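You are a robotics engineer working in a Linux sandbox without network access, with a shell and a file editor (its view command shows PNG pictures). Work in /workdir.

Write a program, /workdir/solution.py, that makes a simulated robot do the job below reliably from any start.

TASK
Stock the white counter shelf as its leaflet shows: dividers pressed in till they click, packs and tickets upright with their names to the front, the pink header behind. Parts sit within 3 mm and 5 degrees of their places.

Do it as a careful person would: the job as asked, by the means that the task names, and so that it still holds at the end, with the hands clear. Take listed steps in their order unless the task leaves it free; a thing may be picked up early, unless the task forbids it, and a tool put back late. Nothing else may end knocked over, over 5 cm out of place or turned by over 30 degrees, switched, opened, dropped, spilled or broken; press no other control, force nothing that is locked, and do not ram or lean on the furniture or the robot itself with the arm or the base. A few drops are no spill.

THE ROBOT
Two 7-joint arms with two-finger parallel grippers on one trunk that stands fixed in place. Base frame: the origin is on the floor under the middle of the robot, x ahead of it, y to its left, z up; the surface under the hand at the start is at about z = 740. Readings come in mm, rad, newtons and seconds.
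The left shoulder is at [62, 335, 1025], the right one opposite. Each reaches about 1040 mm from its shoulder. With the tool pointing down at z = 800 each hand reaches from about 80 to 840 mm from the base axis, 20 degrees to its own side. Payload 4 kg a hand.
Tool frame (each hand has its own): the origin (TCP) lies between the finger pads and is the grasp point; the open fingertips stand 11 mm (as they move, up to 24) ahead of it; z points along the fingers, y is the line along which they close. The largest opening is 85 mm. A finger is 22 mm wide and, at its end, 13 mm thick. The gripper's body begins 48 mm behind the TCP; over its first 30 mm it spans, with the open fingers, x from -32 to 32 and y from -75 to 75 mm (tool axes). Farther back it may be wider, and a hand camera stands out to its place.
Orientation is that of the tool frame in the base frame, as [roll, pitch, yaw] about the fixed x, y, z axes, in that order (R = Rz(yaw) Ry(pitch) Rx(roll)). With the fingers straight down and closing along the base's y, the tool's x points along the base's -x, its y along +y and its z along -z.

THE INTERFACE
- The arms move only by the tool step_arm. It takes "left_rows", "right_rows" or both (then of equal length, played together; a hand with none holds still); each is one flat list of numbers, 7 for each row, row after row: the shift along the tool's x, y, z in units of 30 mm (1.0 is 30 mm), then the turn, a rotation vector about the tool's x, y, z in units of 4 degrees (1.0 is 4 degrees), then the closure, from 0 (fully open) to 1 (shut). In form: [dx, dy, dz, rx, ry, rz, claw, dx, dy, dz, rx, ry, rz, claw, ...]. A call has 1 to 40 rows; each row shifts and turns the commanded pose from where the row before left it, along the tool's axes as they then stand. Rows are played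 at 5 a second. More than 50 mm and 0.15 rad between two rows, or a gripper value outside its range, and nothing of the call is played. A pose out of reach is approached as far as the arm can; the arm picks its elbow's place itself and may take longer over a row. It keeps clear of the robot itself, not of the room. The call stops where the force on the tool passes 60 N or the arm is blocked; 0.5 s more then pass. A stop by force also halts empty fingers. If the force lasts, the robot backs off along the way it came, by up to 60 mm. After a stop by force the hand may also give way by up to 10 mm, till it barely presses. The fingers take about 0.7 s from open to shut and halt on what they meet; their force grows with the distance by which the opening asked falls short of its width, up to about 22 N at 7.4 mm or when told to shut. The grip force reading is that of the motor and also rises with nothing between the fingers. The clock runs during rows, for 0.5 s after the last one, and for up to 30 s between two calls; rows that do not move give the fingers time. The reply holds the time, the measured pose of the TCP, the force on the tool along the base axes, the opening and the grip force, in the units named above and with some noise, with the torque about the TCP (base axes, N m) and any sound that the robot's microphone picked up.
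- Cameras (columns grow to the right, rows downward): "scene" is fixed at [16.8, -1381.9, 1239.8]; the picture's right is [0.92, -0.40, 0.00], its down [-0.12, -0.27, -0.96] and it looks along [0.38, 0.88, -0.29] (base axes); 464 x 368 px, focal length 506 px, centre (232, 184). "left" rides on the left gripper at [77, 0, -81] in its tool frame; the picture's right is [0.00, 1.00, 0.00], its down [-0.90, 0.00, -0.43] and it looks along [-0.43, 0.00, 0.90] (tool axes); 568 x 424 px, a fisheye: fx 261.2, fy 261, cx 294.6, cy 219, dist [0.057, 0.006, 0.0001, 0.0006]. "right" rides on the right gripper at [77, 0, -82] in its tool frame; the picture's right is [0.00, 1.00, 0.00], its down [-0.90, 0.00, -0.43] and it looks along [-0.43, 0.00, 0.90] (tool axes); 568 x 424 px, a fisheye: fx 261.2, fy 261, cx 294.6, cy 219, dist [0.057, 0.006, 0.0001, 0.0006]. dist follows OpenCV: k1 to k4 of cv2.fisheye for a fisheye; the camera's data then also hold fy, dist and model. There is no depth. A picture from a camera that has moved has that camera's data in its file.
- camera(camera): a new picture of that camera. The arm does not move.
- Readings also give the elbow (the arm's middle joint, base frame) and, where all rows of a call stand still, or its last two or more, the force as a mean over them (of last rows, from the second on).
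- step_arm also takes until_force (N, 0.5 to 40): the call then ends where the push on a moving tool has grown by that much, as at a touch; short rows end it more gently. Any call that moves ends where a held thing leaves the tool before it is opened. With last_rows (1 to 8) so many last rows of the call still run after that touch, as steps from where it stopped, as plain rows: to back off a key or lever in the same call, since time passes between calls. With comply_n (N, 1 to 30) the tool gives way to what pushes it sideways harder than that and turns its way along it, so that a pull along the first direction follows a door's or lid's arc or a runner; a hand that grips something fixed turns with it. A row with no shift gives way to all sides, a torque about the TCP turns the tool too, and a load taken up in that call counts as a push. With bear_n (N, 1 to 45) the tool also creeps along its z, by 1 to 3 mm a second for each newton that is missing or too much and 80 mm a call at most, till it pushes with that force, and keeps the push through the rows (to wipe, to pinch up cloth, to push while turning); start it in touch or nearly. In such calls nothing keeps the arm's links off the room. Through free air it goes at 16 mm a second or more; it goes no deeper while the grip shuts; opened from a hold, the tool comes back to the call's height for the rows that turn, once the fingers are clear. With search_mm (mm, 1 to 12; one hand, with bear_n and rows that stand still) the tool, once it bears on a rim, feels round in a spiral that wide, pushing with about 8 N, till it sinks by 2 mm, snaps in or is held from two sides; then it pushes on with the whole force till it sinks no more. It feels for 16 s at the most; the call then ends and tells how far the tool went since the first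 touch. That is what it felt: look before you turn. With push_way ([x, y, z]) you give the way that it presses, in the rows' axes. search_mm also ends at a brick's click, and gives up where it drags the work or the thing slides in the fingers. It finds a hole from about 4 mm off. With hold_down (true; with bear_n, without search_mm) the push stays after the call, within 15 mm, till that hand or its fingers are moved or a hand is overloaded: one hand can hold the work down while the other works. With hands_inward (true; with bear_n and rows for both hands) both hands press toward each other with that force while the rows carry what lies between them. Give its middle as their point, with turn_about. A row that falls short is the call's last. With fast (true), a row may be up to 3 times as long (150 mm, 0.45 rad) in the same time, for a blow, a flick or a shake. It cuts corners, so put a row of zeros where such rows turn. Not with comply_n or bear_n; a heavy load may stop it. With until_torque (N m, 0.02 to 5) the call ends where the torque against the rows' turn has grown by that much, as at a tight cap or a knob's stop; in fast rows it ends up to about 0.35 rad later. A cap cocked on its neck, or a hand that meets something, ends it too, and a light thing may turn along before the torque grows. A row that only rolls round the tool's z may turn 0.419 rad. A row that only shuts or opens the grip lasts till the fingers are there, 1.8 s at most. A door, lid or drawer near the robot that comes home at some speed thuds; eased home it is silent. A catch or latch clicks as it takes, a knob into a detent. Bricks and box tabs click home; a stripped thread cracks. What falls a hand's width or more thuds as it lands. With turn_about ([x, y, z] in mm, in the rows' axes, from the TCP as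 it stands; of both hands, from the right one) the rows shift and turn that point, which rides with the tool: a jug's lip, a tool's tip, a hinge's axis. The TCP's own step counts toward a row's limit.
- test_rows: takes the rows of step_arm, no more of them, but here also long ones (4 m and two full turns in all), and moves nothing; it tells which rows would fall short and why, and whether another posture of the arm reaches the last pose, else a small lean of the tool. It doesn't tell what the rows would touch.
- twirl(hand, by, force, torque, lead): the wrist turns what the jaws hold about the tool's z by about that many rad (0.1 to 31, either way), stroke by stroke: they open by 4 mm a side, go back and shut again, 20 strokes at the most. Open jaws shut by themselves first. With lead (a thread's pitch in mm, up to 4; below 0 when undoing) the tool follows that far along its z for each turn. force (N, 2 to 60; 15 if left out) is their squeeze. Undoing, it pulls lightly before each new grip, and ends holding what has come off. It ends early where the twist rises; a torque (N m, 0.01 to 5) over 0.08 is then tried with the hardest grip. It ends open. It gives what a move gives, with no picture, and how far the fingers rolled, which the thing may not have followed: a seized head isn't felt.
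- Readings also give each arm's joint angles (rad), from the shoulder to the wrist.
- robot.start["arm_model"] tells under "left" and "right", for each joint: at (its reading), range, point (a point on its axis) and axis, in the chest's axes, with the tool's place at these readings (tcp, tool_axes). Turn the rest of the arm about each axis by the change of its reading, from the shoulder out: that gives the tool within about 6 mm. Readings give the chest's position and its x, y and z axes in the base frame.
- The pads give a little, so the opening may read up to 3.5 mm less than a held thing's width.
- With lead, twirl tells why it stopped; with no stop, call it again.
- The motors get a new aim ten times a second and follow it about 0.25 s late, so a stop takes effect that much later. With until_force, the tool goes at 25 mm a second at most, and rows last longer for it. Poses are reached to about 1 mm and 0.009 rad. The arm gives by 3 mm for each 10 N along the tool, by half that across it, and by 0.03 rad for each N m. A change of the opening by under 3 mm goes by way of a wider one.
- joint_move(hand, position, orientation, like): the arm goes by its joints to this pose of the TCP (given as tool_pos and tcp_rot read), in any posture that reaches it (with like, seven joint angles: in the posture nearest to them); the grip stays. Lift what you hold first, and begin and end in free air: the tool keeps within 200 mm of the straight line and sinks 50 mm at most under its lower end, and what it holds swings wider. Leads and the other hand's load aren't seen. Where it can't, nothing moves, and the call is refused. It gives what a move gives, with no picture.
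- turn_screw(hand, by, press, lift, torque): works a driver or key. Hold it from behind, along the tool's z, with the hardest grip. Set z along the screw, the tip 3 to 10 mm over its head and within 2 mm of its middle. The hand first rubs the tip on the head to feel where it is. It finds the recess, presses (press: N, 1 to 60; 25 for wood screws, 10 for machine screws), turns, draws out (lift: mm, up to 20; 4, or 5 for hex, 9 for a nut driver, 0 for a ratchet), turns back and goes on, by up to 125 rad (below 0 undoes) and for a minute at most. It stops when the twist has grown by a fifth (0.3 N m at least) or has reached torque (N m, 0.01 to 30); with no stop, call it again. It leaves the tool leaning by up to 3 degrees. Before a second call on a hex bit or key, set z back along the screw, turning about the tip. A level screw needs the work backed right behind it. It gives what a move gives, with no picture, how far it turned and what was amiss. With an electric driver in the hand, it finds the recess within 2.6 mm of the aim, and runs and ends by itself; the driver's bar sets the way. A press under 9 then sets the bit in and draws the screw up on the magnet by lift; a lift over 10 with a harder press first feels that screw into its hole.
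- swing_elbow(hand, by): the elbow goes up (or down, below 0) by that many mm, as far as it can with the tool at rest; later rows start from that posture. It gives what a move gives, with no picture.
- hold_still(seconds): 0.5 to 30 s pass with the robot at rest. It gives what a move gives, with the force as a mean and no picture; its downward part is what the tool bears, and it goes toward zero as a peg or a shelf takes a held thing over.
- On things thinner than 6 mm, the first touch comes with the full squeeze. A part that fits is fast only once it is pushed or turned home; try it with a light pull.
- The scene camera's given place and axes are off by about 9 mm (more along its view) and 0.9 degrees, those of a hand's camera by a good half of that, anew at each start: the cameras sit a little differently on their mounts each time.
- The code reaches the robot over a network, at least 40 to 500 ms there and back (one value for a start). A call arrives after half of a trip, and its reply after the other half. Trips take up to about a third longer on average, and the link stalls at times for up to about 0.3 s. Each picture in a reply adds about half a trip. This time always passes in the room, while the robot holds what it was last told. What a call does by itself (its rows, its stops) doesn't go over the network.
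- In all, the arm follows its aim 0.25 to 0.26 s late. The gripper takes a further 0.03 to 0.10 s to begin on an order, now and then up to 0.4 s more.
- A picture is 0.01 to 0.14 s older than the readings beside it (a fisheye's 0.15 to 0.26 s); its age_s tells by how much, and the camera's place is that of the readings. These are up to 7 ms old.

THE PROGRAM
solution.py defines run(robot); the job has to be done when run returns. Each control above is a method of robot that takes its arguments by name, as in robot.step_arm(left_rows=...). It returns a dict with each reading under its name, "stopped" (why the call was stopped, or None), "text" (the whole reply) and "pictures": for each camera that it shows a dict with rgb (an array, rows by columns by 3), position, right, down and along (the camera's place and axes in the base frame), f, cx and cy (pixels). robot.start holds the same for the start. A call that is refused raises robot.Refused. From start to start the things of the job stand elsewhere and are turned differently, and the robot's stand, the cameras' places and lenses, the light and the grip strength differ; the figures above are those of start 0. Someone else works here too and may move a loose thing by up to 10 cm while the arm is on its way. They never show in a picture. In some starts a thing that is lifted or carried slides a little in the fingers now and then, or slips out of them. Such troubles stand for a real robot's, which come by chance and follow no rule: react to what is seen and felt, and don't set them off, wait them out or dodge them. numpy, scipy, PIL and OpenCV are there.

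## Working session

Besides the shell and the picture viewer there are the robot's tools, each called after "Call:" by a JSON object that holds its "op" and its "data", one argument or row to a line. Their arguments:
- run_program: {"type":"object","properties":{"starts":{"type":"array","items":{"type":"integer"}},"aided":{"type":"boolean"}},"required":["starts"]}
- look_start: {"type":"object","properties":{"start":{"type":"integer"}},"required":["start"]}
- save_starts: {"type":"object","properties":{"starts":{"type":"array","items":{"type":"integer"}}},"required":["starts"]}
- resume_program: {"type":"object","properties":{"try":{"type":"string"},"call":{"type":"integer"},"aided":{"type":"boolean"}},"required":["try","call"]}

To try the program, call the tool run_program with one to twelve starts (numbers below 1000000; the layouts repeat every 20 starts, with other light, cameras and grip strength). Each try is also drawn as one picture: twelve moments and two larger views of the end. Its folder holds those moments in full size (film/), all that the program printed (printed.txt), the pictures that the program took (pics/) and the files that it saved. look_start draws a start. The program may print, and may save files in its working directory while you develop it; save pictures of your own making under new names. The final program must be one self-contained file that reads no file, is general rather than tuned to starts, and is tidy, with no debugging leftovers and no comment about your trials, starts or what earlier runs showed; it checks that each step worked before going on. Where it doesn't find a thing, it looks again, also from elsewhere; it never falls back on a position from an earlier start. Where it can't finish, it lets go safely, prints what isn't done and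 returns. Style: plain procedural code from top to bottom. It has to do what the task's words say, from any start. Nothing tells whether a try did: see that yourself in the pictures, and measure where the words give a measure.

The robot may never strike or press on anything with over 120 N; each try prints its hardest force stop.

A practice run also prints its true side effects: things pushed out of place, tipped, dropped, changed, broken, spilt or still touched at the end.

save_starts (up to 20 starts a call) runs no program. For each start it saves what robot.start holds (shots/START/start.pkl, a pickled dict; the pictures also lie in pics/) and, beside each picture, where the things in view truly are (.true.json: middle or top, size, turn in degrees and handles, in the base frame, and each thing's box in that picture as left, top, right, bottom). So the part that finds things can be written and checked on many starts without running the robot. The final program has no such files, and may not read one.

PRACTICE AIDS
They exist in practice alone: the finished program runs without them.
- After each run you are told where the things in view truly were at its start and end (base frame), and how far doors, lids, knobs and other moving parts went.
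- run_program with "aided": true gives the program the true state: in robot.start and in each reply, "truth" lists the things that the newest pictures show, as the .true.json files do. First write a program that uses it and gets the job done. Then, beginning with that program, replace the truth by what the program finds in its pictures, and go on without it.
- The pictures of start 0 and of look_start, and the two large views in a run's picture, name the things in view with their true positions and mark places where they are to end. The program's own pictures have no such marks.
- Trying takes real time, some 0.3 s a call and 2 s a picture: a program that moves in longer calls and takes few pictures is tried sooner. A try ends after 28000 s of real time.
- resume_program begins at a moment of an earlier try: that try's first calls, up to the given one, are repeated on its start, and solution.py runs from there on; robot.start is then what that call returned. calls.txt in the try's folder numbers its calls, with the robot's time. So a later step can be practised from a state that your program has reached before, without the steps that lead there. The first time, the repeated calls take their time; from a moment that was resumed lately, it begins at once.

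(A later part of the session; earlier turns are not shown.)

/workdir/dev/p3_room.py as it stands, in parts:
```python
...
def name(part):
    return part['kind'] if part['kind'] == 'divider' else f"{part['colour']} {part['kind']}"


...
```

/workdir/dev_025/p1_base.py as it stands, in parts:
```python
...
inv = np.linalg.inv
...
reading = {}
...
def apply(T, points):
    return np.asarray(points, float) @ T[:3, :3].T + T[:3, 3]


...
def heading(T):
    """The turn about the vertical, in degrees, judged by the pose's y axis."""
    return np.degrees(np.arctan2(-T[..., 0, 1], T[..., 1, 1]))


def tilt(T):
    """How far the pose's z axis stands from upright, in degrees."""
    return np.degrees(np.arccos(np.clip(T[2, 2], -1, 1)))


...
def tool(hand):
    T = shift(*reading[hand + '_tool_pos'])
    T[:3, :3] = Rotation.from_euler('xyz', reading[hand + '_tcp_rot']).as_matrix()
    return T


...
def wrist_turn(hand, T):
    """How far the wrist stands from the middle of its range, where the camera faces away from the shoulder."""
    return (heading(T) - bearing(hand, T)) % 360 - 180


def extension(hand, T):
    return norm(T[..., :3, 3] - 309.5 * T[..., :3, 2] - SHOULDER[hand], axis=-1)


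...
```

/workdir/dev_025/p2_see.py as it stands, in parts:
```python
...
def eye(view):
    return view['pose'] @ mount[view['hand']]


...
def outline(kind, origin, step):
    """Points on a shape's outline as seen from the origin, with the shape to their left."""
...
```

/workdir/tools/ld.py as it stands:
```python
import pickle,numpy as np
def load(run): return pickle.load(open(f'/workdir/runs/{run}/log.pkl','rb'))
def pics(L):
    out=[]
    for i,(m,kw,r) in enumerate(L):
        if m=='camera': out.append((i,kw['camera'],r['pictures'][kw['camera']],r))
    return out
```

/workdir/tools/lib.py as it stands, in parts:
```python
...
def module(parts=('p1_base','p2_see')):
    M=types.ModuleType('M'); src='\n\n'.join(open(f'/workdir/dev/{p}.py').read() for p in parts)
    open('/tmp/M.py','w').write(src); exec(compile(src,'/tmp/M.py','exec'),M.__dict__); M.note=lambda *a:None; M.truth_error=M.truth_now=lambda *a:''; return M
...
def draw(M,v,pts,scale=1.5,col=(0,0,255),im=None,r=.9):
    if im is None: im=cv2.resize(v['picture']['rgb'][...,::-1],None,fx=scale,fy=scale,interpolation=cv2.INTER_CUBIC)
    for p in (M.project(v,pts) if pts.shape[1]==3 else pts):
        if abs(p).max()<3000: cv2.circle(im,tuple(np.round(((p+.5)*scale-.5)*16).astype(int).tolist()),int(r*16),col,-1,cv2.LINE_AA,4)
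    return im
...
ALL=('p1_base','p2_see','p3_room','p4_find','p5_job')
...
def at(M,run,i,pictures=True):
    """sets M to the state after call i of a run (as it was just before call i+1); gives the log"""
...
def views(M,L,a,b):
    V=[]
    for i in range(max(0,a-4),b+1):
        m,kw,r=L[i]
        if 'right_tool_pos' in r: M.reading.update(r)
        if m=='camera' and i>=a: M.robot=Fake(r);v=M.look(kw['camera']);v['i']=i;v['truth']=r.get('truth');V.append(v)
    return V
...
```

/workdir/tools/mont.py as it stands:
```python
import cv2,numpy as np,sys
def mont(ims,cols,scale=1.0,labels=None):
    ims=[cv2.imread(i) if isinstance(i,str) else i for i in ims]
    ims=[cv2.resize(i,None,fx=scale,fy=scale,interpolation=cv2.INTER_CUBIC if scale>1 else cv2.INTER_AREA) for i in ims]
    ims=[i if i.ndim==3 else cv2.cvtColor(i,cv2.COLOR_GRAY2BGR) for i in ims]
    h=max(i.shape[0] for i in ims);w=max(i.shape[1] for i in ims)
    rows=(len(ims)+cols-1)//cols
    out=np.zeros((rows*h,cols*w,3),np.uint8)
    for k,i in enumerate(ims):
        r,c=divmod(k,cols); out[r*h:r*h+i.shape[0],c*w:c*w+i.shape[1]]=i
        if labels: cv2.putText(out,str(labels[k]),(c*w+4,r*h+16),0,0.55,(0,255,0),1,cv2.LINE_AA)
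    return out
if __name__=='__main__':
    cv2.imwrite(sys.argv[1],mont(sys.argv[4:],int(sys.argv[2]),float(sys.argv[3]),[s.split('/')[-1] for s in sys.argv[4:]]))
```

Call:
{"op": "run_program", "data": {
  "starts": [70,71,73,74,76,77,78,79],
  "aided": true
}}

```text
start 70: the program ran to its end; ended at 1710 s after 606 calls; force stops 0; side effects: none; picture: runs/025_start70/film.png
truly, at the start (base frame, mm): counter shelf middle [494.0, -97.0, 785.0], turned -88.0 degrees; white travel pack middle [548.0, 295.0, 776.0], turned 4.0 degrees; white travel pack middle [452.0, -363.0, 776.0], turned -98.0 degrees; white lane ticket middle [287.0, 47.0, 766.0], turned -90.0 degrees; yellow travel pack middle [514.0, -494.0, 776.0], turned -123.0 degrees; yellow travel pack middle [454.0, 169.0, 776.0], turned -76.0 degrees; yellow lane ticket middle [287.0, 198.0, 766.0], turned -90.0 degrees; blue travel pack middle [372.0, -454.0, 776.0], turned -80.0 degrees; blue travel pack middle [557.0, 165.0, 776.0], turned -116.0 degrees; blue lane ticket middle [287.0, -27.0, 766.0], turned -90.0 degrees; black travel pack middle [384.0, 296.0, 776.0], turned 25.0 degrees; black travel pack middle [543.0, -369.0, 776.0], turned -33.0 degrees; black lane ticket middle [287.0, 123.0, 766.0], turned -90.0 degrees; pink header board middle [292.0, -425.0, 779.0], turned -90.0 degrees; lane divider middle [291.0, -133.0, 766.0], turned -90.0 degrees; lane divider middle [292.0, -212.0, 766.0], turned -86.0 degrees
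truly, at the end (base frame, mm): counter shelf middle [494.0, -97.0, 785.0], turned -88.0 degrees; white travel pack middle [461.0, 45.0, 796.0], turned -87.0 degrees; white travel pack middle [520.0, 49.0, 796.0], turned -87.0 degrees; white lane ticket middle [416.0, 44.0, 769.0], turned -87.0 degrees; yellow travel pack middle [464.0, -50.0, 796.0], turned -88.0 degrees; yellow travel pack middle [523.0, -47.0, 796.0], turned -88.0 degrees; yellow lane ticket middle [420.0, -52.0, 769.0], turned -88.0 degrees; blue travel pack middle [527.0, -142.0, 796.0], turned -88.0 degrees; blue travel pack middle [470.0, -146.0, 796.0], turned -88.0 degrees; blue lane ticket middle [424.0, -148.0, 769.0], turned -87.0 degrees; black travel pack middle [475.0, -241.0, 796.0], turned -87.0 degrees; black travel pack middle [532.0, -240.0, 796.0], turned -88.0 degrees; black lane ticket middle [428.0, -243.0, 769.0], turned -87.0 degrees; pink header board middle [564.0, -93.0, 846.0], turned -87.0 degrees; lane divider middle [500.0, -192.0, 777.0], turned -88.0 degrees; lane divider middle [496.0, -97.0, 777.0], turned -87.0 degrees
Trying again: practice drop.
Trying again: practice drop.
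Trying again: practice drop.
The shelf is stocked.

start 71: the program ran to its end; ended at 1970 s after 733 calls; force stops 0; side effects: none; picture: runs/025_start71/film.png
truly, at the start (base frame, mm): counter shelf middle [506.0, -199.0, 785.0], turned -90.0 degrees; white travel pack middle [615.0, 172.0, 776.0], turned -58.0 degrees; white travel pack middle [386.0, -471.0, 776.0], turned -70.0 degrees; white lane ticket middle [287.0, -52.0, 766.0], turned -90.0 degrees; yellow travel pack middle [642.0, -522.0, 776.0], turned -133.0 degrees; yellow travel pack middle [377.0, 22.0, 776.0], turned -81.0 degrees; yellow lane ticket middle [287.0, 98.0, 766.0], turned -90.0 degrees; blue travel pack middle [499.0, -581.0, 776.0], turned -86.0 degrees; blue travel pack middle [509.0, 109.0, 776.0], turned 136.0 degrees; blue lane ticket middle [287.0, -127.0, 766.0], turned -90.0 degrees; black travel pack middle [406.0, 169.0, 776.0], turned 86.0 degrees; black travel pack middle [530.0, -483.0, 776.0], turned -166.0 degrees; black lane ticket middle [287.0, 23.0, 766.0], turned -90.0 degrees; pink header board middle [292.0, -525.0, 779.0], turned -90.0 degrees; lane divider middle [342.0, -206.0, 766.0], turned -76.0 degrees; lane divider middle [286.0, -287.0, 766.0], turned -70.0 degrees
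truly, at the end (base frame, mm): counter shelf middle [506.0, -199.0, 785.0], turned -90.0 degrees; white travel pack middle [479.0, -54.0, 796.0], turned -90.0 degrees; white travel pack middle [537.0, -54.0, 796.0], turned -89.0 degrees; white lane ticket middle [433.0, -55.0, 769.0], turned -90.0 degrees; yellow travel pack middle [480.0, -151.0, 796.0], turned -90.0 degrees; yellow travel pack middle [538.0, -151.0, 796.0], turned -90.0 degrees; yellow lane ticket middle [434.0, -152.0, 769.0], turned -90.0 degrees; blue travel pack middle [539.0, -245.0, 796.0], turned -90.0 degrees; blue travel pack middle [481.0, -248.0, 796.0], turned -89.0 degrees; blue lane ticket middle [434.0, -248.0, 769.0], turned -90.0 degrees; black travel pack middle [480.0, -343.0, 796.0], turned -89.0 degrees; black travel pack middle [539.0, -343.0, 796.0], turned -90.0 degrees; black lane ticket middle [435.0, -343.0, 769.0], turned -89.0 degrees; pink header board middle [576.0, -198.0, 846.0], turned -90.0 degrees; lane divider middle [509.0, -295.0, 777.0], turned -90.0 degrees; lane divider middle [508.0, -199.0, 777.0], turned -90.0 degrees
truly, parts that move: pink tray right wall top turns from 90 (shut) to 0 (open) degrees: 0 at the start, 0 to 0 on the way, 0 at the end
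Trying again: the part slipped out of the fingers.
Trying again: practice drop.
Trying again: practice drop.
Trying again: the part slipped out of the fingers.
The shelf is stocked.

start 73: the program ran to its end; ended at 1778 s after 668 calls; force stops 0; side effects: none; picture: runs/025_start73/film.png
truly, at the start (base frame, mm): counter shelf middle [519.0, -164.0, 785.0], turned -93.0 degrees; white travel pack middle [487.0, 229.0, 776.0], turned 176.0 degrees; white travel pack middle [407.0, -430.0, 776.0], turned -37.0 degrees; white lane ticket middle [287.0, -2.0, 766.0], turned -90.0 degrees; yellow travel pack middle [549.0, -523.0, 776.0], turned 3.0 degrees; yellow travel pack middle [383.0, 137.0, 776.0], turned -92.0 degrees; yellow lane ticket middle [287.0, 148.0, 766.0], turned -90.0 degrees; blue travel pack middle [434.0, -541.0, 776.0], turned -111.0 degrees; blue travel pack middle [526.0, 127.0, 776.0], turned -66.0 degrees; blue lane ticket middle [287.0, -77.0, 766.0], turned -90.0 degrees; black travel pack middle [367.0, 251.0, 776.0], turned 72.0 degrees; black travel pack middle [502.0, -429.0, 776.0], turned -89.0 degrees; black lane ticket middle [287.0, 73.0, 766.0], turned -90.0 degrees; pink header board middle [292.0, -475.0, 779.0], turned -90.0 degrees; lane divider middle [293.0, -157.0, 766.0], turned -86.0 degrees; lane divider middle [339.0, -232.0, 766.0], turned -78.0 degrees
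truly, at the end (base frame, mm): counter shelf middle [519.0, -164.0, 785.0], turned -93.0 degrees; white travel pack middle [502.0, -18.0, 796.0], turned -93.0 degrees; white travel pack middle [559.0, -20.0, 796.0], turned -93.0 degrees; white lane ticket middle [455.0, -15.0, 769.0], turned -93.0 degrees; yellow travel pack middle [495.0, -114.0, 796.0], turned -93.0 degrees; yellow travel pack middle [553.0, -118.0, 796.0], turned -93.0 degrees; yellow lane ticket middle [449.0, -111.0, 769.0], turned -94.0 degrees; blue travel pack middle [548.0, -214.0, 796.0], turned -93.0 degrees; blue travel pack middle [490.0, -210.0, 796.0], turned -93.0 degrees; blue lane ticket middle [444.0, -207.0, 769.0], turned -93.0 degrees; black travel pack middle [484.0, -304.0, 796.0], turned -93.0 degrees; black travel pack middle [542.0, -308.0, 796.0], turned -93.0 degrees; black lane ticket middle [438.0, -303.0, 769.0], turned -94.0 degrees; pink header board middle [589.0, -167.0, 846.0], turned -93.0 degrees; lane divider middle [521.0, -164.0, 777.0], turned -93.0 degrees; lane divider middle [515.0, -259.0, 777.0], turned -93.0 degrees
Trying again: practice drop.
Trying again: practice drop.
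Trying again: the part slipped out of the fingers.
Trying again: practice drop.
The shelf is stocked.

start 74: the program ran to its end; ended at 1998 s after 679 calls; force stops 0; side effects: none; picture: runs/025_start74/film.png
truly, at the start (base frame, mm): counter shelf middle [624.0, -102.0, 785.0], turned -90.0 degrees; white travel pack middle [760.0, 237.0, 776.0], turned -87.0 degrees; white travel pack middle [488.0, -345.0, 776.0], turned -107.0 degrees; white lane ticket middle [387.0, 48.0, 766.0], turned -90.0 degrees; yellow travel pack middle [712.0, -376.0, 776.0], turned 55.0 degrees; yellow travel pack middle [465.0, 132.0, 776.0], turned -77.0 degrees; yellow lane ticket middle [387.0, 198.0, 766.0], turned -90.0 degrees; blue travel pack middle [512.0, -477.0, 776.0], turned -8.0 degrees; blue travel pack middle [586.0, 195.0, 776.0], turned -124.0 degrees; blue lane ticket middle [387.0, -27.0, 766.0], turned -90.0 degrees; black travel pack middle [481.0, 298.0, 776.0], turned 87.0 degrees; black travel pack middle [620.0, -375.0, 776.0], turned 90.0 degrees; black lane ticket middle [387.0, 123.0, 766.0], turned -90.0 degrees; pink header board middle [392.0, -425.0, 779.0], turned -90.0 degrees; lane divider middle [420.0, -157.0, 766.0], turned -87.0 degrees; lane divider middle [450.0, -95.0, 766.0], turned -74.0 degrees
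truly, at the end (base frame, mm): counter shelf middle [624.0, -102.0, 785.0], turned -90.0 degrees; white travel pack middle [595.0, 42.0, 796.0], turned -90.0 degrees; white travel pack middle [654.0, 42.0, 796.0], turned -90.0 degrees; white lane ticket middle [550.0, 42.0, 769.0], turned -90.0 degrees; yellow travel pack middle [596.0, -56.0, 796.0], turned -90.0 degrees; yellow travel pack middle [654.0, -53.0, 796.0], turned -90.0 degrees; yellow lane ticket middle [551.0, -54.0, 769.0], turned -90.0 degrees; blue travel pack middle [654.0, -150.0, 796.0], turned -90.0 degrees; blue travel pack middle [596.0, -150.0, 796.0], turned -90.0 degrees; blue lane ticket middle [551.0, -150.0, 769.0], turned -90.0 degrees; black travel pack middle [597.0, -248.0, 796.0], turned -90.0 degrees; black travel pack middle [655.0, -247.0, 796.0], turned -89.0 degrees; black lane ticket middle [551.0, -246.0, 769.0], turned -90.0 degrees; pink header board middle [694.0, -102.0, 846.0], turned -90.0 degrees; lane divider middle [626.0, -198.0, 777.0], turned -90.0 degrees; lane divider middle [626.0, -102.0, 777.0], turned -90.0 degrees
Trying again: practice drop.
Trying again: practice drop.
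Trying again: practice drop.
Trying again: the fingers missed the blue ticket.
Trying again: practice drop.
The shelf is stocked.

start 76: the program ran to its end; ended at 2048 s after 681 calls; force stops 0; side effects: st tray was pushed out of place; st tray leaflet was pushed out of place; st buds was pushed out of place; st plasters was pushed out of place; picture: runs/025_start76/film.png
truly, at the start (base frame, mm): counter shelf middle [495.0, -55.0, 785.0], turned -90.0 degrees; white travel pack middle [608.0, 247.0, 776.0], turned -93.0 degrees; white travel pack middle [380.0, -312.0, 776.0], turned -85.0 degrees; white lane ticket middle [287.0, 98.0, 766.0], turned -90.0 degrees; yellow travel pack middle [561.0, -462.0, 776.0], turned 78.0 degrees; yellow travel pack middle [402.0, 225.0, 776.0], turned 117.0 degrees; yellow lane ticket middle [287.0, 248.0, 766.0], turned -90.0 degrees; blue travel pack middle [422.0, -426.0, 776.0], turned -93.0 degrees; blue travel pack middle [510.0, 250.0, 776.0], turned -82.0 degrees; blue lane ticket middle [287.0, 23.0, 766.0], turned -90.0 degrees; black travel pack middle [373.0, 356.0, 776.0], turned 69.0 degrees; black travel pack middle [652.0, -341.0, 776.0], turned -94.0 degrees; black lane ticket middle [287.0, 173.0, 766.0], turned -90.0 degrees; pink header board middle [292.0, -375.0, 779.0], turned -90.0 degrees; lane divider middle [317.0, -69.0, 766.0], turned -102.0 degrees; lane divider middle [292.0, -137.0, 766.0], turned -81.0 degrees
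truly, at the end (base frame, mm): counter shelf middle [495.0, -55.0, 785.0], turned -90.0 degrees; white travel pack middle [468.0, 88.0, 796.0], turned -90.0 degrees; white travel pack middle [527.0, 89.0, 796.0], turned -90.0 degrees; white lane ticket middle [422.0, 89.0, 769.0], turned -90.0 degrees; yellow travel pack middle [468.0, -7.0, 796.0], turned -90.0 degrees; yellow travel pack middle [527.0, -7.0, 796.0], turned -90.0 degrees; yellow lane ticket middle [423.0, -8.0, 769.0], turned -90.0 degrees; blue travel pack middle [526.0, -102.0, 796.0], turned -89.0 degrees; blue travel pack middle [468.0, -103.0, 796.0], turned -90.0 degrees; blue lane ticket middle [423.0, -103.0, 769.0], turned -90.0 degrees; black travel pack middle [469.0, -199.0, 796.0], turned -90.0 degrees; black travel pack middle [526.0, -199.0, 796.0], turned -90.0 degrees; black lane ticket middle [422.0, -200.0, 769.0], turned -90.0 degrees; pink header board middle [565.0, -55.0, 846.0], turned -90.0 degrees; lane divider middle [497.0, -55.0, 777.0], turned -90.0 degrees; lane divider middle [497.0, -151.0, 777.0], turned -90.0 degrees
Trying again: the black pack is not where it was.
Trying again: the left hand fell short.
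The shelf is stocked.

start 77: the program ran to its end; ended at 2323 s after 810 calls; force stops 0; side effects: none; picture: runs/025_start77/film.png
truly, at the start (base frame, mm): counter shelf middle [568.0, -106.0, 785.0], turned -93.0 degrees; white travel pack middle [703.0, 263.0, 776.0], turned -110.0 degrees; white travel pack middle [437.0, -378.0, 776.0], turned -122.0 degrees; white lane ticket middle [337.0, 48.0, 766.0], turned -90.0 degrees; yellow travel pack middle [681.0, -480.0, 776.0], turned 80.0 degrees; yellow travel pack middle [427.0, 153.0, 776.0], turned -101.0 degrees; yellow lane ticket middle [337.0, 198.0, 766.0], turned -90.0 degrees; blue travel pack middle [518.0, -497.0, 776.0], turned -52.0 degrees; blue travel pack middle [584.0, 198.0, 776.0], turned -117.0 degrees; blue lane ticket middle [337.0, -27.0, 766.0], turned -90.0 degrees; black travel pack middle [438.0, 275.0, 776.0], turned 109.0 degrees; black travel pack middle [584.0, -362.0, 776.0], turned 6.0 degrees; black lane ticket middle [337.0, 123.0, 766.0], turned -90.0 degrees; pink header board middle [342.0, -425.0, 779.0], turned -90.0 degrees; lane divider middle [360.0, -108.0, 766.0], turned -105.0 degrees; lane divider middle [343.0, -188.0, 766.0], turned -99.0 degrees
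truly, at the end (base frame, mm): counter shelf middle [567.0, -106.0, 785.0], turned -93.0 degrees; white travel pack middle [548.0, 38.0, 796.0], turned -93.0 degrees; white travel pack middle [606.0, 36.0, 796.0], turned -93.0 degrees; white lane ticket middle [502.0, 42.0, 769.0], turned -93.0 degrees; yellow travel pack middle [545.0, -56.0, 796.0], turned -93.0 degrees; yellow travel pack middle [601.0, -60.0, 796.0], turned -93.0 degrees; yellow lane ticket middle [497.0, -54.0, 769.0], turned -93.0 degrees; blue travel pack middle [596.0, -156.0, 796.0], turned -93.0 degrees; blue travel pack middle [538.0, -152.0, 796.0], turned -93.0 degrees; blue lane ticket middle [493.0, -150.0, 769.0], turned -94.0 degrees; black travel pack middle [533.0, -249.0, 796.0], turned -93.0 degrees; black travel pack middle [591.0, -251.0, 796.0], turned -93.0 degrees; black lane ticket middle [488.0, -246.0, 769.0], turned -92.0 degrees; pink header board middle [637.0, -110.0, 846.0], turned -93.0 degrees; lane divider middle [565.0, -202.0, 777.0], turned -93.0 degrees; lane divider middle [569.0, -106.0, 777.0], turned -93.0 degrees
Trying again: practice drop.
Trying again: practice drop.
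Trying again: practice drop.
Trying again: the fingers missed the white ticket.
Trying again: practice drop.
Trying again: the part slipped out of the fingers.
Trying again: practice drop.
The shelf is stocked.

start 78: the program ran to its end; ended at 1881 s after 652 calls; force stops 0; side effects: none; picture: runs/025_start78/film.png
truly, at the start (base frame, mm): counter shelf middle [513.0, -107.0, 785.0], turned -90.0 degrees; white travel pack middle [503.0, 298.0, 776.0], turned -56.0 degrees; white travel pack middle [411.0, -387.0, 776.0], turned -87.0 degrees; white lane ticket middle [287.0, 48.0, 766.0], turned -90.0 degrees; yellow travel pack middle [585.0, -503.0, 776.0], turned -161.0 degrees; yellow travel pack middle [384.0, 151.0, 776.0], turned 141.0 degrees; yellow lane ticket middle [287.0, 198.0, 766.0], turned -90.0 degrees; blue travel pack middle [479.0, -500.0, 776.0], turned -89.0 degrees; blue travel pack middle [503.0, 158.0, 776.0], turned -101.0 degrees; blue lane ticket middle [287.0, -27.0, 766.0], turned -90.0 degrees; black travel pack middle [361.0, 273.0, 776.0], turned 83.0 degrees; black travel pack middle [603.0, -399.0, 776.0], turned -71.0 degrees; black lane ticket middle [287.0, 123.0, 766.0], turned -90.0 degrees; pink header board middle [292.0, -425.0, 779.0], turned -90.0 degrees; lane divider middle [311.0, -131.0, 766.0], turned -52.0 degrees; lane divider middle [286.0, -207.0, 766.0], turned -94.0 degrees
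truly, at the end (base frame, mm): counter shelf middle [513.0, -107.0, 785.0], turned -90.0 degrees; white travel pack middle [486.0, 36.0, 796.0], turned -90.0 degrees; white travel pack middle [543.0, 37.0, 796.0], turned -89.0 degrees; white lane ticket middle [440.0, 37.0, 769.0], turned -90.0 degrees; yellow travel pack middle [485.0, -60.0, 796.0], turned -90.0 degrees; yellow travel pack middle [544.0, -58.0, 796.0], turned -90.0 degrees; yellow lane ticket middle [440.0, -59.0, 769.0], turned -90.0 degrees; blue travel pack middle [545.0, -154.0, 796.0], turned -90.0 degrees; blue travel pack middle [488.0, -154.0, 796.0], turned -90.0 degrees; blue lane ticket middle [441.0, -155.0, 769.0], turned -90.0 degrees; black travel pack middle [488.0, -250.0, 796.0], turned -90.0 degrees; black travel pack middle [546.0, -251.0, 796.0], turned -90.0 degrees; black lane ticket middle [442.0, -251.0, 769.0], turned -90.0 degrees; pink header board middle [583.0, -106.0, 846.0], turned -90.0 degrees; lane divider middle [516.0, -203.0, 777.0], turned -90.0 degrees; lane divider middle [515.0, -107.0, 777.0], turned -90.0 degrees
Trying again: practice drop.
Trying again: the yellow pack is not where it was.
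Trying again: practice drop.
Trying again: practice drop.
The shelf is stocked.

start 79: the program ran to its end; ended at 2912 s after 1015 calls; force stops 0; side effects: none; picture: runs/025_start79/film.png
truly, at the start (base frame, mm): counter shelf middle [483.0, -199.0, 785.0], turned -86.0 degrees; white travel pack middle [644.0, 148.0, 776.0], turned 57.0 degrees; white travel pack middle [374.0, -466.0, 776.0], turned -78.0 degrees; white lane ticket middle [287.0, -52.0, 766.0], turned -90.0 degrees; yellow travel pack middle [516.0, -599.0, 776.0], turned 78.0 degrees; yellow travel pack middle [428.0, 84.0, 776.0], turned -100.0 degrees; yellow lane ticket middle [287.0, 98.0, 766.0], turned -90.0 degrees; blue travel pack middle [423.0, -603.0, 776.0], turned -61.0 degrees; blue travel pack middle [551.0, 72.0, 776.0], turned -88.0 degrees; blue lane ticket middle [287.0, -127.0, 766.0], turned -90.0 degrees; black travel pack middle [428.0, 227.0, 776.0], turned 165.0 degrees; black travel pack middle [519.0, -472.0, 776.0], turned -99.0 degrees; black lane ticket middle [287.0, 23.0, 766.0], turned -90.0 degrees; pink header board middle [292.0, -525.0, 779.0], turned -90.0 degrees; lane divider middle [303.0, -260.0, 766.0], turned -88.0 degrees; lane divider middle [306.0, -316.0, 766.0], turned -91.0 degrees
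truly, at the end (base frame, mm): counter shelf middle [483.0, -199.0, 785.0], turned -86.0 degrees; white travel pack middle [445.0, -58.0, 796.0], turned -86.0 degrees; white travel pack middle [502.0, -53.0, 796.0], turned -86.0 degrees; white lane ticket middle [400.0, -61.0, 769.0], turned -86.0 degrees; yellow travel pack middle [452.0, -153.0, 796.0], turned -86.0 degrees; yellow travel pack middle [511.0, -148.0, 796.0], turned -86.0 degrees; yellow lane ticket middle [407.0, -157.0, 769.0], turned -86.0 degrees; blue travel pack middle [518.0, -244.0, 796.0], turned -86.0 degrees; blue travel pack middle [461.0, -250.0, 796.0], turned -86.0 degrees; blue lane ticket middle [414.0, -253.0, 769.0], turned -86.0 degrees; black travel pack middle [467.0, -345.0, 796.0], turned -86.0 degrees; black travel pack middle [525.0, -340.0, 796.0], turned -85.0 degrees; black lane ticket middle [421.0, -348.0, 769.0], turned -86.0 degrees; pink header board middle [553.0, -194.0, 846.0], turned -86.0 degrees; lane divider middle [492.0, -294.0, 777.0], turned -86.0 degrees; lane divider middle [485.0, -199.0, 777.0], turned -86.0 degrees
Trying again: the part slipped out of the fingers.
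Trying again: practice drop.
Trying again: the hands cannot pass the white pack.
Trying again: the hands cannot pass the white pack.
Trying again: the part slipped out of the fingers.
Trying again: the pink header is not seen in its place.
Trying again: practice drop.
Trying again: the part slipped out of the fingers.
Trying again: the yellow pack is not seen in its place.
The shelf is stocked.
```

```bash
cd /workdir/tools; OMP_NUM_THREADS=1 python check.py 025; grep -B6 -A22 "black pack is not where" ../runs/025_start76/notes.txt | cut -c1-220
```

```text
025_start70 16 things; worst 1.9 mm (black travel pack), 0.6 deg (white travel pack) 
025_start71 16 things; worst 2.2 mm (blue travel pack), 0.6 deg (white travel pack) 
025_start73 16 things; worst 1.7 mm (black travel pack), 0.6 deg (yellow lane ticket) 
025_start74 16 things; worst 2.1 mm (yellow travel pack), 0.9 deg (black travel pack) 
025_start76 16 things; worst 1.3 mm (yellow lane ticket), 1.0 deg (blue travel pack) 
025_start77 16 things; worst 2.2 mm (yellow travel pack), 1.1 deg (blue lane ticket) 
025_start78 16 things; worst 1.7 mm (blue travel pack), 0.7 deg (white travel pack) 
025_start79 16 things; worst 1.7 mm (blue travel pack), 0.7 deg (black travel pack) 
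rear u v, front u v, measured-true (front) u v
[-0.25  0.21  0.16  0.21 -0.49  0.22] [0.71 0.6  0.84 0.88 0.98 1.43]
[250] measure yellow pack [1.94, -0.69, -0.0] [0.0, 0.0, -0.53] 0.73 TRUE T[1.2, -0.5, 0.2] y-0 t0
[256] dragged yellow pack [1.06, 2.5, 0.0] [0.32, -0.15, -0.18] [1.5, 2.0, 0.1] [0.7, -1.3, 3.4] NOW [527.0, -8.0, 796.0] yaw -90.0 tilt 0
[261] shelf check [-0.05, -0.06] -0.01 0.94
[261] fits [0.78, 0.58, 0.69, 0.35, 0.77, 0.74]
[261] measure yellow pack [0.35, 0.42, -0.0] [0.0, 0.0, -0.45] 0.78 TRUE T[-0.8, 0.6, 0.2] y-0 t0
[265] hover black pack [6.52, -0.91, 0.0] -0.15 0.4 T[0.0, -25.8, 0.2] y-0 t0
[265] MISHAP the black pack is not where it was
[275] neighbours []
[275] match black pack False [651.45, -342.19, 775.75] -93.72 0.0 0.45 0.77 [1.13, 3.05, 1.14, 3.05]
[275] match black pack False [641.97, -354.64, 750.0] 93.31 90.0 0.51 0.06 [0.77, 0.65, 0.88, 0.63, 0.72, 0.85, 0.74, 0.95]
[275] match black pack True [651.63, -342.12, 775.93] -93.77 0.36 0.5 0.79 [1.29, 1.27, 1.24, 1.42, 1.65, 3.12]
[275] again black pack [651.45, -342.19, 775.75] -93.72 0.0 0.59 T[-1.2, 0.5, 0.2] y-0 t0
[284] match black pack False [651.42, -342.12, 775.75] -93.75 0.0 0.49 0.79 [1.31, 3.07, 1.29, 3.06]
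[284] match black pack False [646.11, -342.03, 750.0] 100.63 90.0 0.54 0.08 [0.85, 0.73, 0.88, 0.9, 0.61, 0.59, 0.77, 0.68]
[284] match black pack True [641.3, -347.44, 756.02] 86.0 12.76 0.53 0.14 [0.91, 0.65, 0.74, 0.89, 1.73, 1.31]
[284] again black pack [651.42, -342.12, 775.75] -93.75 0.0 0.62 T[-1.2, 0.5, 0.2] y-0 t0
[288] hover black pack [0.27, 0.22, 0.0] 0.01 0.79 T[-1.4, 0.3, 0.2] y-0 t0
[291] closed black pack right [0.33, 0.41, 0.25] 43.5 [-0.3, 0.3, -0.5]
[291] route black pack [392.04, -297.81] 40.0 40.0 40.0
[296] set down True [0.01, 0.47, 0.1] T[-0.8, 0.2, 0.2] y1 t0
[302] pushed black pack False [0.19, -0.63, -0.1] T[-0.8, -0.8, 0.2] y-0 t0
[307] shelf check [-0.14, 0.09] -0.05 0.94
[307] fits [0.68, 0.67, 0.4, 0.58, 0.49, 0.68]
[307] measure black pack [-0.59, -0.57, -0.0] [0.0, 0.0, 0.04] 0.68 TRUE T[-0.6, -0.7, 0.2] y-0 t0
[310] hover blue pack [1.03, 1.62, 0.0] 0.41 0.85 T[-0.6, 0.1, 0.2] y-1 t0
[313] closed blue pack right [-0.14, 0.15, 0.12] 43.6 [0.3, 0.5, -0.1]
[313] route blue pack [377.41, 182.13] 40.0 40.0 40.0
[320] set down True [-0.2, -0.4, 0.1] T[-0.7, -0.6, 0.2] y-0 t1
[327] pushed blue pack False [0.75, -0.1, 0.52] T[-0.7, -0.6, 0.2] y-0 t0
```

View /workdir/runs/025_start76/film.png

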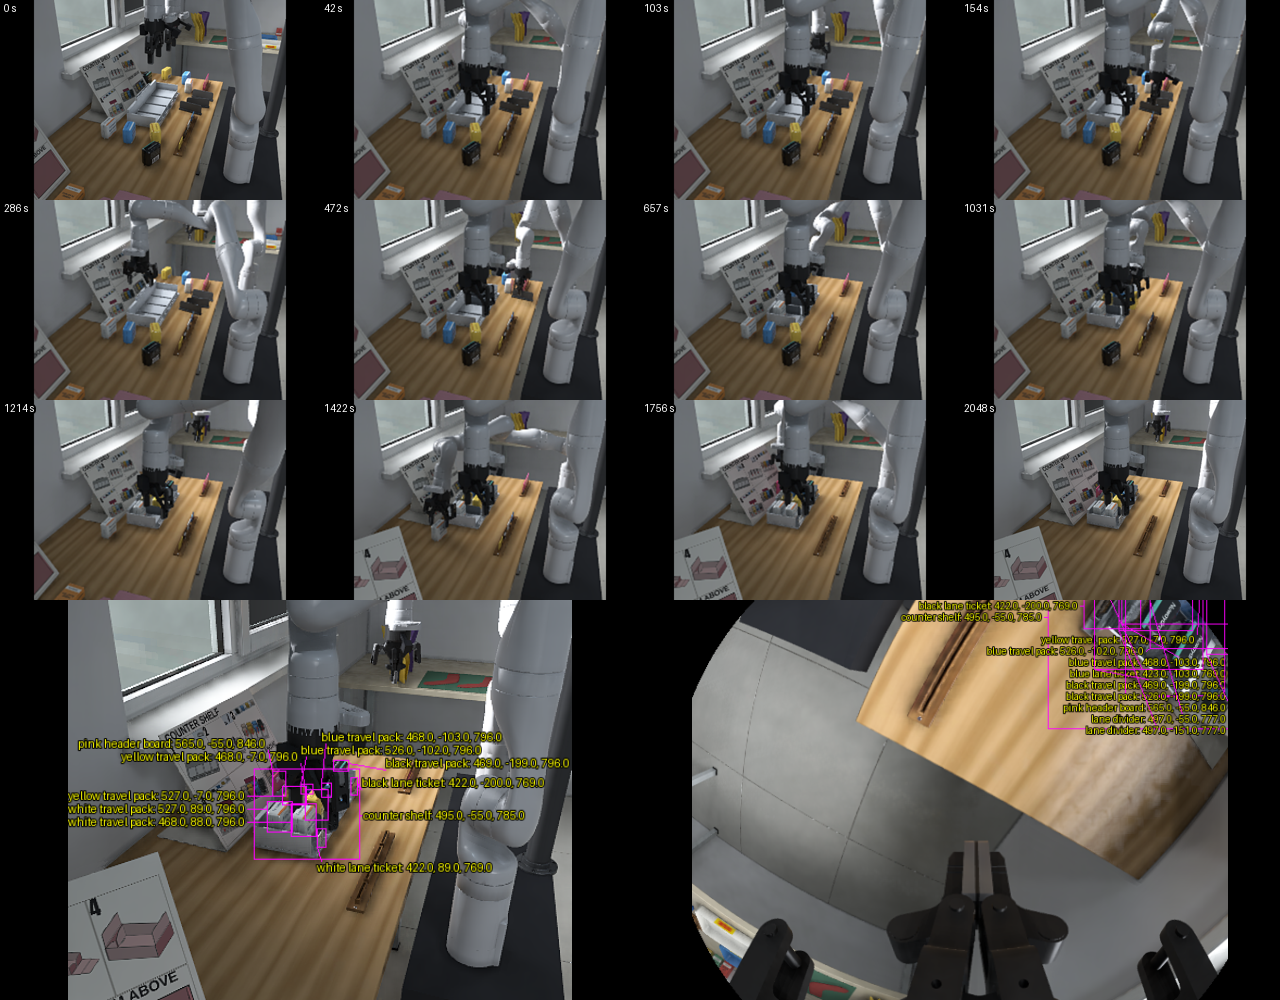

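```bash
cd /workdir/tools; grep -B8 -A16 "left hand fell short" ../runs/025_start76/notes.txt | cut -c1-260; cat ev.py
```

```text
[384] pushed black pack False [-0.09, -0.75, -0.76] T[2.2, -0.7, 0.2] y-0 t0
[389] shelf check [-0.08, -0.22] -0.04 0.68
[389] fits [0.63, 0.63, 0.49, 0.46, 0.61, 0.47]
[389] measure black pack [2.52, -0.5, -0.0] [0.0, 0.0, -0.15] 0.63 TRUE T[2.3, -0.3, 0.2] y-0 t0
[395] dragged black pack [0.74, 3.11, 0.0] [0.16, -0.61, -0.18] [0.6, 2.7, 0.1] [-0.7, -1.9, 4.1] NOW [469.0, -200.0, 796.0] yaw -90.0 tilt 0
[400] shelf check [-0.32, -0.72] 0.45 0.67
[400] fits [0.67, 0.6, 0.59, 0.5, 0.52, 0.5]
[400] measure black pack [-0.09, -0.16, -0.0] [0.0, 0.0, -0.71] 0.67 TRUE T[-0.6, 0.2, 0.2] y-0 t0
[403] MISHAP the left hand fell short
[417] neighbours []
[417] match white pack False [863.07, 452.32, 775.75] -90.75 0.0 0.36 0.08 [0.46, 0.48, 0.45, 0.3]
[417] match white pack False [856.72, 462.13, 794.0] 86.58 90.0 0.39 0.09 [0.45, 0.48, 0.45, 0.49, 0.45, 0.46, 0.44, 0.45]
[417] match white pack True [615.07, 641.47, 865.82] -24.34 95.96 0.42 0.3 [0.71, 0.62, 0.74, 0.58, 0.53, 0.63, 0.55, 0.63]
[417] again white pack [615.07, 641.47, 865.82] -24.34 95.96 0.35 T[-135.5, -353.5, -142.8] y-69 t0
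[426] match white pack False [547.17, 603.5, 775.75] -124.24 0.0 0.48 0.14 [0.6, 0.7, 0.44, 0.52]
[426] match white pack False [587.68, 690.63, 762.0] 55.47 90.0 0.37 0.17 [0.54, 0.63, 0.56, 0.54, 0.48, 0.42, 0.48, 0.43]
[426] match white pack True [586.39, 690.0, 758.67] 12.54 91.98 0.4 0.25 [0.47, 0.59, 0.59, 0.73, 0.67, 0.63]
[426] again white pack [586.39, 690.0, 758.67] 12.54 91.98 0.32 T[356.6, -3.6, -264.2] y74 t0
[435] match white pack False [606.45, 245.63, 775.75] -93.07 0.0 0.63 0.68 [1.21, 1.82, 1.2, 1.81]
[435] match white pack False [607.96, 249.95, 782.0] 89.45 90.0 0.62 0.51 [1.01, 1.13, 0.99, 1.15, 1.0, 1.14, 0.99, 1.16]
[435] match white pack True [606.59, 246.14, 776.41] -92.99 0.41 0.63 0.7 [1.14, 1.83, 1.08, 1.83]
[435] again white pack [606.45, 245.63, 775.75] -93.07 0.0 0.66 T[-1.5, 1.5, 0.2] y0 t0
[444] match white pack False [606.7, 246.26, 775.75] -92.75 0.0 0.47 0.7 [0.94, 2.06, 0.69, 2.04]
[444] match white pack False [606.33, 246.02, 778.0] -93.05 90.0 0.47 0.44 [0.87, 0.94, 0.88, 0.93, 0.73, 0.78, 0.73, 0.77]
[444] match white pack True [597.99, 246.41, 773.64] 87.12 26.05 0.54 0.39 [0.98, 1.04, 1.08, 1.02, 1.83, 0.52]
"""the notes round mishaps, without routine lines"""
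import sys,re
run=sys.argv[1]; L=open(f'/workdir/runs/{run}/notes.txt').read().split('\n')
a=int(sys.argv[2]) if len(sys.argv)>2 else 0; b=int(sys.argv[3]) if len(sys.argv)>3 else 10**6
skip=sys.argv[4].split(',') if len(sys.argv)>4 else ['fits','shelf check','route','match','  then','neighbours []','   >>']
for l in L:
    m=re.match(r'\[(\d+)\] (.*)',l)
    if not m: print(l[:200]); continue
    if a<=int(m[1])<=b and not m[2].startswith(tuple(skip)): print(l[:190])
```

```bash
cd /workdir/tools; cat > t47.py <<'EOF'
from lib import *
M=module(ALL);run=sys.argv[1];a,b=int(sys.argv[2]),int(sys.argv[3])
L=at(M,run,a);print([(M.name(p),p['pose'][:3,3].round(1).tolist(),round(M.heading(p['pose']))) for p in M.parts if not p['done']])
for i in range(a,b+1):
    m,kw,r=L[i]
    if m=='camera': print(i,'camera');continue
    h='left' if 'left_rows' in kw or kw.get('hand')=='left' else 'right'
    if h+'_tool_pos' in r:
        M.reading.update(r);T=M.tool(h)
        print(i,m,h,len(kw.get(h+'_rows',[]))//7,r[h+'_tool_pos'],'hd %.0f tilt %.0f wt %.0f ext %.0f'%(M.heading(T),180-M.tilt(T),M.wrist_turn(h,T),M.extension(h,T)),np.round(r[h+'_joint angles'],2),r[h+'_ft_force'],(r['stopped'] or '')[:60], r['t'])
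    else: print(i,m,str(r)[:200])
EOF
python t47.py 025_start76 400 428
```

```text
[('pink header', [292.0, -375.9, 779.0], -90), ('blue ticket', [287.4, 21.4, 766.0], -90), ('white ticket', [287.1, 96.6, 766.0], -90), ('black ticket', [286.9, 171.8, 766.0], -90), ('yellow ticket', [286.6, 247.0, 766.0], -90), ('white pack', [709.5, 527.1, 775.8], -180)]
400 camera
401 step_arm right 18 [379.8, -479.8, 1019.3] hd -60 tilt 0 wt 145 ext 463 [-1.43  0.64 -1.61  1.77  0.64  1.44  1.81] [0.6, 0.3, 0.1]  1194.2
402 step_arm left 2 [330.2, 430.2, 1019.4] hd 55 tilt 0 wt -145 ext 416 [ 1.2  -0.25  1.33  1.99  0.26  1.22  2.22] [0.5, 0.0, -0.5]  1195.5
403 step_arm left 29 [705.9, 528.9, 865.3] hd -179 tilt 3 wt -16 ext 684 [ 2.66 -1.09  2.57  0.74  0.55  1.4   0.09] [-19.3, -4.2, 20.8]  1202.0
404 step_arm right 2 [380.7, -480.4, 1019.7] hd -60 tilt 0 wt 145 ext 464 [-1.43  0.64 -1.61  1.76  0.64  1.44  1.81] [-1.3, 0.3, -0.2]  1204.2
405 step_arm left 5 [706.4, 527.1, 867.8] hd -180 tilt 1 wt -16 ext 692 [ 2.66 -1.11  2.56  0.69  0.55  1.45  0.11] [-9.3, -4.1, 5.7]  1205.9
406 step_arm left 2 [705.5, 526.4, 867.7] hd -179 tilt 2 wt -16 ext 691 [ 2.66 -1.1   2.56  0.7   0.55  1.44  0.1 ] [-1.0, -0.3, 0.3]  1208.2
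407 step_arm left 26 [332.1, 437.2, 1014.2] hd 55 tilt 1 wt -146 ext 415 [ 1.4  -0.52  1.3   1.99  0.5   1.32  1.92] [-0.4, -0.1, 0.1]  1214.1
408 joint_move left 0 [329.8, 430.1, 1019.7] hd 55 tilt 0 wt -145 ext 416 [-0.14 -0.02  0.21  1.97  0.01  1.19  2.53] [0.3, -0.2, -1.0]  1219.3
409 step_arm left 3 [330.0, 429.8, 1019.9] hd 55 tilt 0 wt -145 ext 416 [-0.14 -0.02  0.22  1.97 -0.    1.19  2.54] [0.0, 0.1, 0.6]  1220.5
410 step_arm left 19 [694.3, 501.7, 888.7] hd 62 tilt 0 wt -133 ext 679 [-0.2   0.98  0.19  0.78 -0.16  1.4   2.4 ] [0.2, 0.4, 0.4]  1225.0
411 camera
412 step_arm left 21 [735.6, 512.9, 890.0] hd 151 tilt 0 wt -44 ext 718 [-0.19  1.16  0.44  0.41 -0.39  1.61  0.86] [1.5, 0.0, -0.7]  1230.2
413 camera
414 step_arm left 21 [724.3, 553.2, 890.3] hd -118 tilt 0 wt 43 ext 719 [-0.23  1.18  0.56  0.39 -0.51  1.63 -0.64] [-0.9, 0.0, 0.5]  1235.4
415 camera
416 step_arm left 21 [683.3, 541.2, 890.2] hd -28 tilt 0 wt 133 ext 676 [-0.07  1.05  0.83  0.81 -0.7   1.49 -2.01] [0.2, 0.4, -0.5]  1240.6
417 camera
418 step_arm left 2 [683.3, 541.2, 890.2] hd -28 tilt 0 wt 133 ext 676 [-0.07  1.05  0.83  0.81 -0.7   1.49 -2.01] [-0.3, 0.3, -0.9]  1260.9
419 step_arm left 13 [586.0, 649.8, 869.4] hd -16 tilt 0 wt 133 ext 631 [-0.19  0.98  0.86  1.09 -0.7   1.34 -1.91] [0.5, -0.3, 0.2]  1264.2
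420 camera
421 step_arm left 21 [623.3, 670.3, 870.3] hd -106 tilt 0 wt 44 ext 673 [-0.35  1.03  0.58  0.83 -0.49  1.39 -0.53] [1.3, 0.0, -0.5]  1269.4
422 camera
423 step_arm left 21 [643.3, 633.3, 870.2] hd 164 tilt 0 wt -43 ext 671 [-0.4   0.99  0.25  0.83 -0.22  1.34  0.86] [0.0, 0.0, -0.3]  1274.6
424 camera
425 step_arm left 21 [607.4, 612.1, 870.5] hd 74 tilt 0 wt -133 ext 632 [-0.52  0.88 -0.09  1.06  0.07  1.2   2.29] [1.0, 0.9, -0.8]  1279.8
426 camera
427 step_arm left 2 [607.4, 612.1, 870.4] hd 74 tilt 0 wt -133 ext 632 [-0.52  0.88 -0.09  1.06  0.07  1.2   2.29] [0.1, -0.3, -0.8]  1287.6
428 step_arm left 14 [694.4, 500.9, 979.8] hd 62 tilt 0 wt -133 ext 704 [-0.3   0.96 -0.13  0.56  0.11  1.63  2.3 ] [0.6, 0.4, -0.5]  1291.1
```

```bash
cd /workdir/tools; grep "match white pack" ../runs/025_start76/notes.txt | head -12 | cut -c1-200; grep -h "^\[[56][0-9]\] match white pack\|^\[[78][0-9]\] match white pack" ../runs/02[1-5]*/notes.txt | awk '{gsub(/[\[\],]/,""); m=sqrt(($11>0?$11:0)*$12); if ($12>0.3) printf "%.2f/%.2f/%.2f ", $11,$12,m}' ; echo
cat > t48.py <<'EOF'
from lib import *
M=module(ALL);run=sys.argv[1]
L=at(M,run,62);V=views(M,L,20,34)
V=[v for v in V if v['hand']=='left'][-4:]
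p=[p for p in M.parts if M.name(p)=='white pack']
ims=[]
for v in V:
    im=None
    for q in p:
        pts,_=M.outline('pack',M.apply(M.inv(q['pose']),M.eye(v)[:3,3]),4);im=draw(M,v,M.apply(q['pose'],pts),scale=1.2,im=im,r=.7)
    ims.append(im)
cv2.imwrite('/workdir/view/a.png',np.vstack([np.hstack(ims[:2]),np.hstack(ims[2:4])]))
print([v['i'] for v in V])
EOF
python t48.py 025_start76
```

```text
[61] match white pack False [351.62, 375.12, 775.75] 122.45 0.0 0.25 0.26 [0.49, 0.51, 0.45, 0.47]
[61] match white pack False [379.45, -312.72, 775.75] -85.49 0.0 0.93 0.81 [2.56, 1.49, 2.56, 1.48]
[61] match white pack False [283.46, 169.68, 775.75] 36.12 0.0 0.23 0.25 [0.25, 0.25, 0.44, 0.48]
[61] match white pack False [326.59, -546.52, 775.75] -0.23 0.0 0.4 0.23 [0.63, 0.57, 0.63, 0.58]
[80] match white pack False [711.95, 527.14, 775.75] 179.97 0.0 0.51 0.43 [0.87, 0.94, 0.84, 0.91]
[80] match white pack False [291.43, -546.07, 775.75] 0.03 0.0 0.37 0.27 [0.64, 0.56, 0.64, 0.55]
[99] match white pack False [709.45, 527.09, 775.75] -179.53 0.0 0.48 0.43 [0.83, 0.91, 0.84, 0.89]
[99] match white pack False [284.15, -546.27, 775.75] -0.01 0.0 0.37 0.21 [0.58, 0.52, 0.58, 0.52]
[417] match white pack False [863.07, 452.32, 775.75] -90.75 0.0 0.36 0.08 [0.46, 0.48, 0.45, 0.3]
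[417] match white pack False [856.72, 462.13, 794.0] 86.58 90.0 0.39 0.09 [0.45, 0.48, 0.45, 0.49, 0.45, 0.46, 0.44, 0.45]
[417] match white pack True [615.07, 641.47, 865.82] -24.34 95.96 0.42 0.3 [0.71, 0.62, 0.74, 0.58, 0.53, 0.63, 0.55, 0.63]
[426] match white pack False [547.17, 603.5, 775.75] -124.24 0.0 0.48 0.14 [0.6, 0.7, 0.44, 0.52]
0.83/0.90/0.86 0.90/0.89/0.89 0.83/0.90/0.86 0.60/0.41/0.50 0.86/0.89/0.87 0.94/0.83/0.88 0.86/0.89/0.87 0.44/0.43/0.43 0.78/0.89/0.83 0.88/0.84/0.86 0.78/0.89/0.83 0.57/0.45/0.51 0.82/0.89/0.85 0.94/0.83/0.88 0.83/0.90/0.86 0.64/0.45/0.54 0.93/0.89/0.91 0.92/0.83/0.87 0.48/0.57/0.52 0.92/0.83/0.87 0.85/0.90/0.87 0.90/0.82/0.86 0.73/0.56/0.64 0.90/0.82/0.86 0.90/0.90/0.90 0.91/0.88/0.89 0.68/0.56/0.62 0.91/0.88/0.89 0.84/0.87/0.85 0.90/0.83/0.86 0.84/0.87/0.85 0.49/0.38/0.43 0.86/0.88/0.87 0.92/0.89/0.90 0.86/0.87/0.86 0.61/0.42/0.51 0.86/0.90/0.88 0.88/0.92/0.90 0.86/0.90/0.88 0.69/0.52/0.60 0.87/0.91/0.89 0.88/0.83/0.85 0.65/0.60/0.62 0.88/0.83/0.85 0.85/0.87/0.86 0.87/0.93/0.90 0.85/0.87/0.86 0.40/0.43/0.41 0.85/0.94/0.89 0.86/0.92/0.89 0.67/0.40/0.52 0.86/0.92/0.89 0.75/0.86/0.80 0.89/0.76/0.82 0.75/0.86/0.80 0.76/0.41/0.56 0.89/0.90/0.89 0.92/0.89/0.90 0.89/0.89/0.89 0.52/0.51/0.51 0.92/0.87/0.89 0.90/0.87/0.88 0.90/0.87/0.88 0.81/0.89/0.85 0.94/0.78/0.86 0.82/0.89/0.85 0.66/0.48/0.56 0.89/0.89/0.89 0.91/0.87/0.89 0.30/0.59/0.42 0.91/0.88/0.89 0.82/0.87/0.84 0.90/0.83/0.86 0.82/0.87/0.84 0.86/0.87/0.86 0.94/0.85/0.89 0.85/0.87/0.86 0.51/0.44/0.47 0.85/0.92/0.88 0.88/0.91/0.89 0.85/0.92/0.88 0.83/0.84/0.83 0.95/0.74/0.84 0.83/0.85/0.84 0.86/0.93/0.89 0.90/0.81/0.85 0.90/0.81/0.85 0.90/0.88/0.89 0.87/0.89/0.88 0.62/0.61/0.61 0.87/0.89/0.88 0.88/0.86/0.87 0.91/0.94/0.92 0.88/0.87/0.87 0.71/0.40/0.53 0.85/0.88/0.86 0.89/0.94/0.91 0.85/0.88/0.86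 0.88/0.89/0.88 0.86/0.93/0.89 0.88/0.89/0.88 0.46/0.47/0.46 0.83/0.84/0.83 0.88/0.83/0.85 0.84/0.84/0.84 0.85/0.89/0.87 0.85/0.91/0.88 0.85/0.90/0.87 0.82/0.86/0.84 0.88/0.89/0.88 0.82/0.86/0.84 0.52/0.53/0.52 0.91/0.85/0.88 0.95/0.91/0.93 0.91/0.85/0.88 0.53/0.43/0.48 0.83/0.87/0.85 0.89/0.82/0.85 0.83/0.88/0.85 0.68/0.43/0.54 0.93/0.81/0.87 0.51/0.43/0.47 0.85/0.86/0.85 0.89/0.81/0.85 0.68/0.56/0.62 0.89/0.81/0.85 0.88/0.85/0.86 0.94/0.86/0.90 0.88/0.86/0.87 0.46/0.37/0.41 0.92/0.84/0.88 0.89/0.88/0.88 0.92/0.85/0.88 
[27, 29, 31, 34]
```

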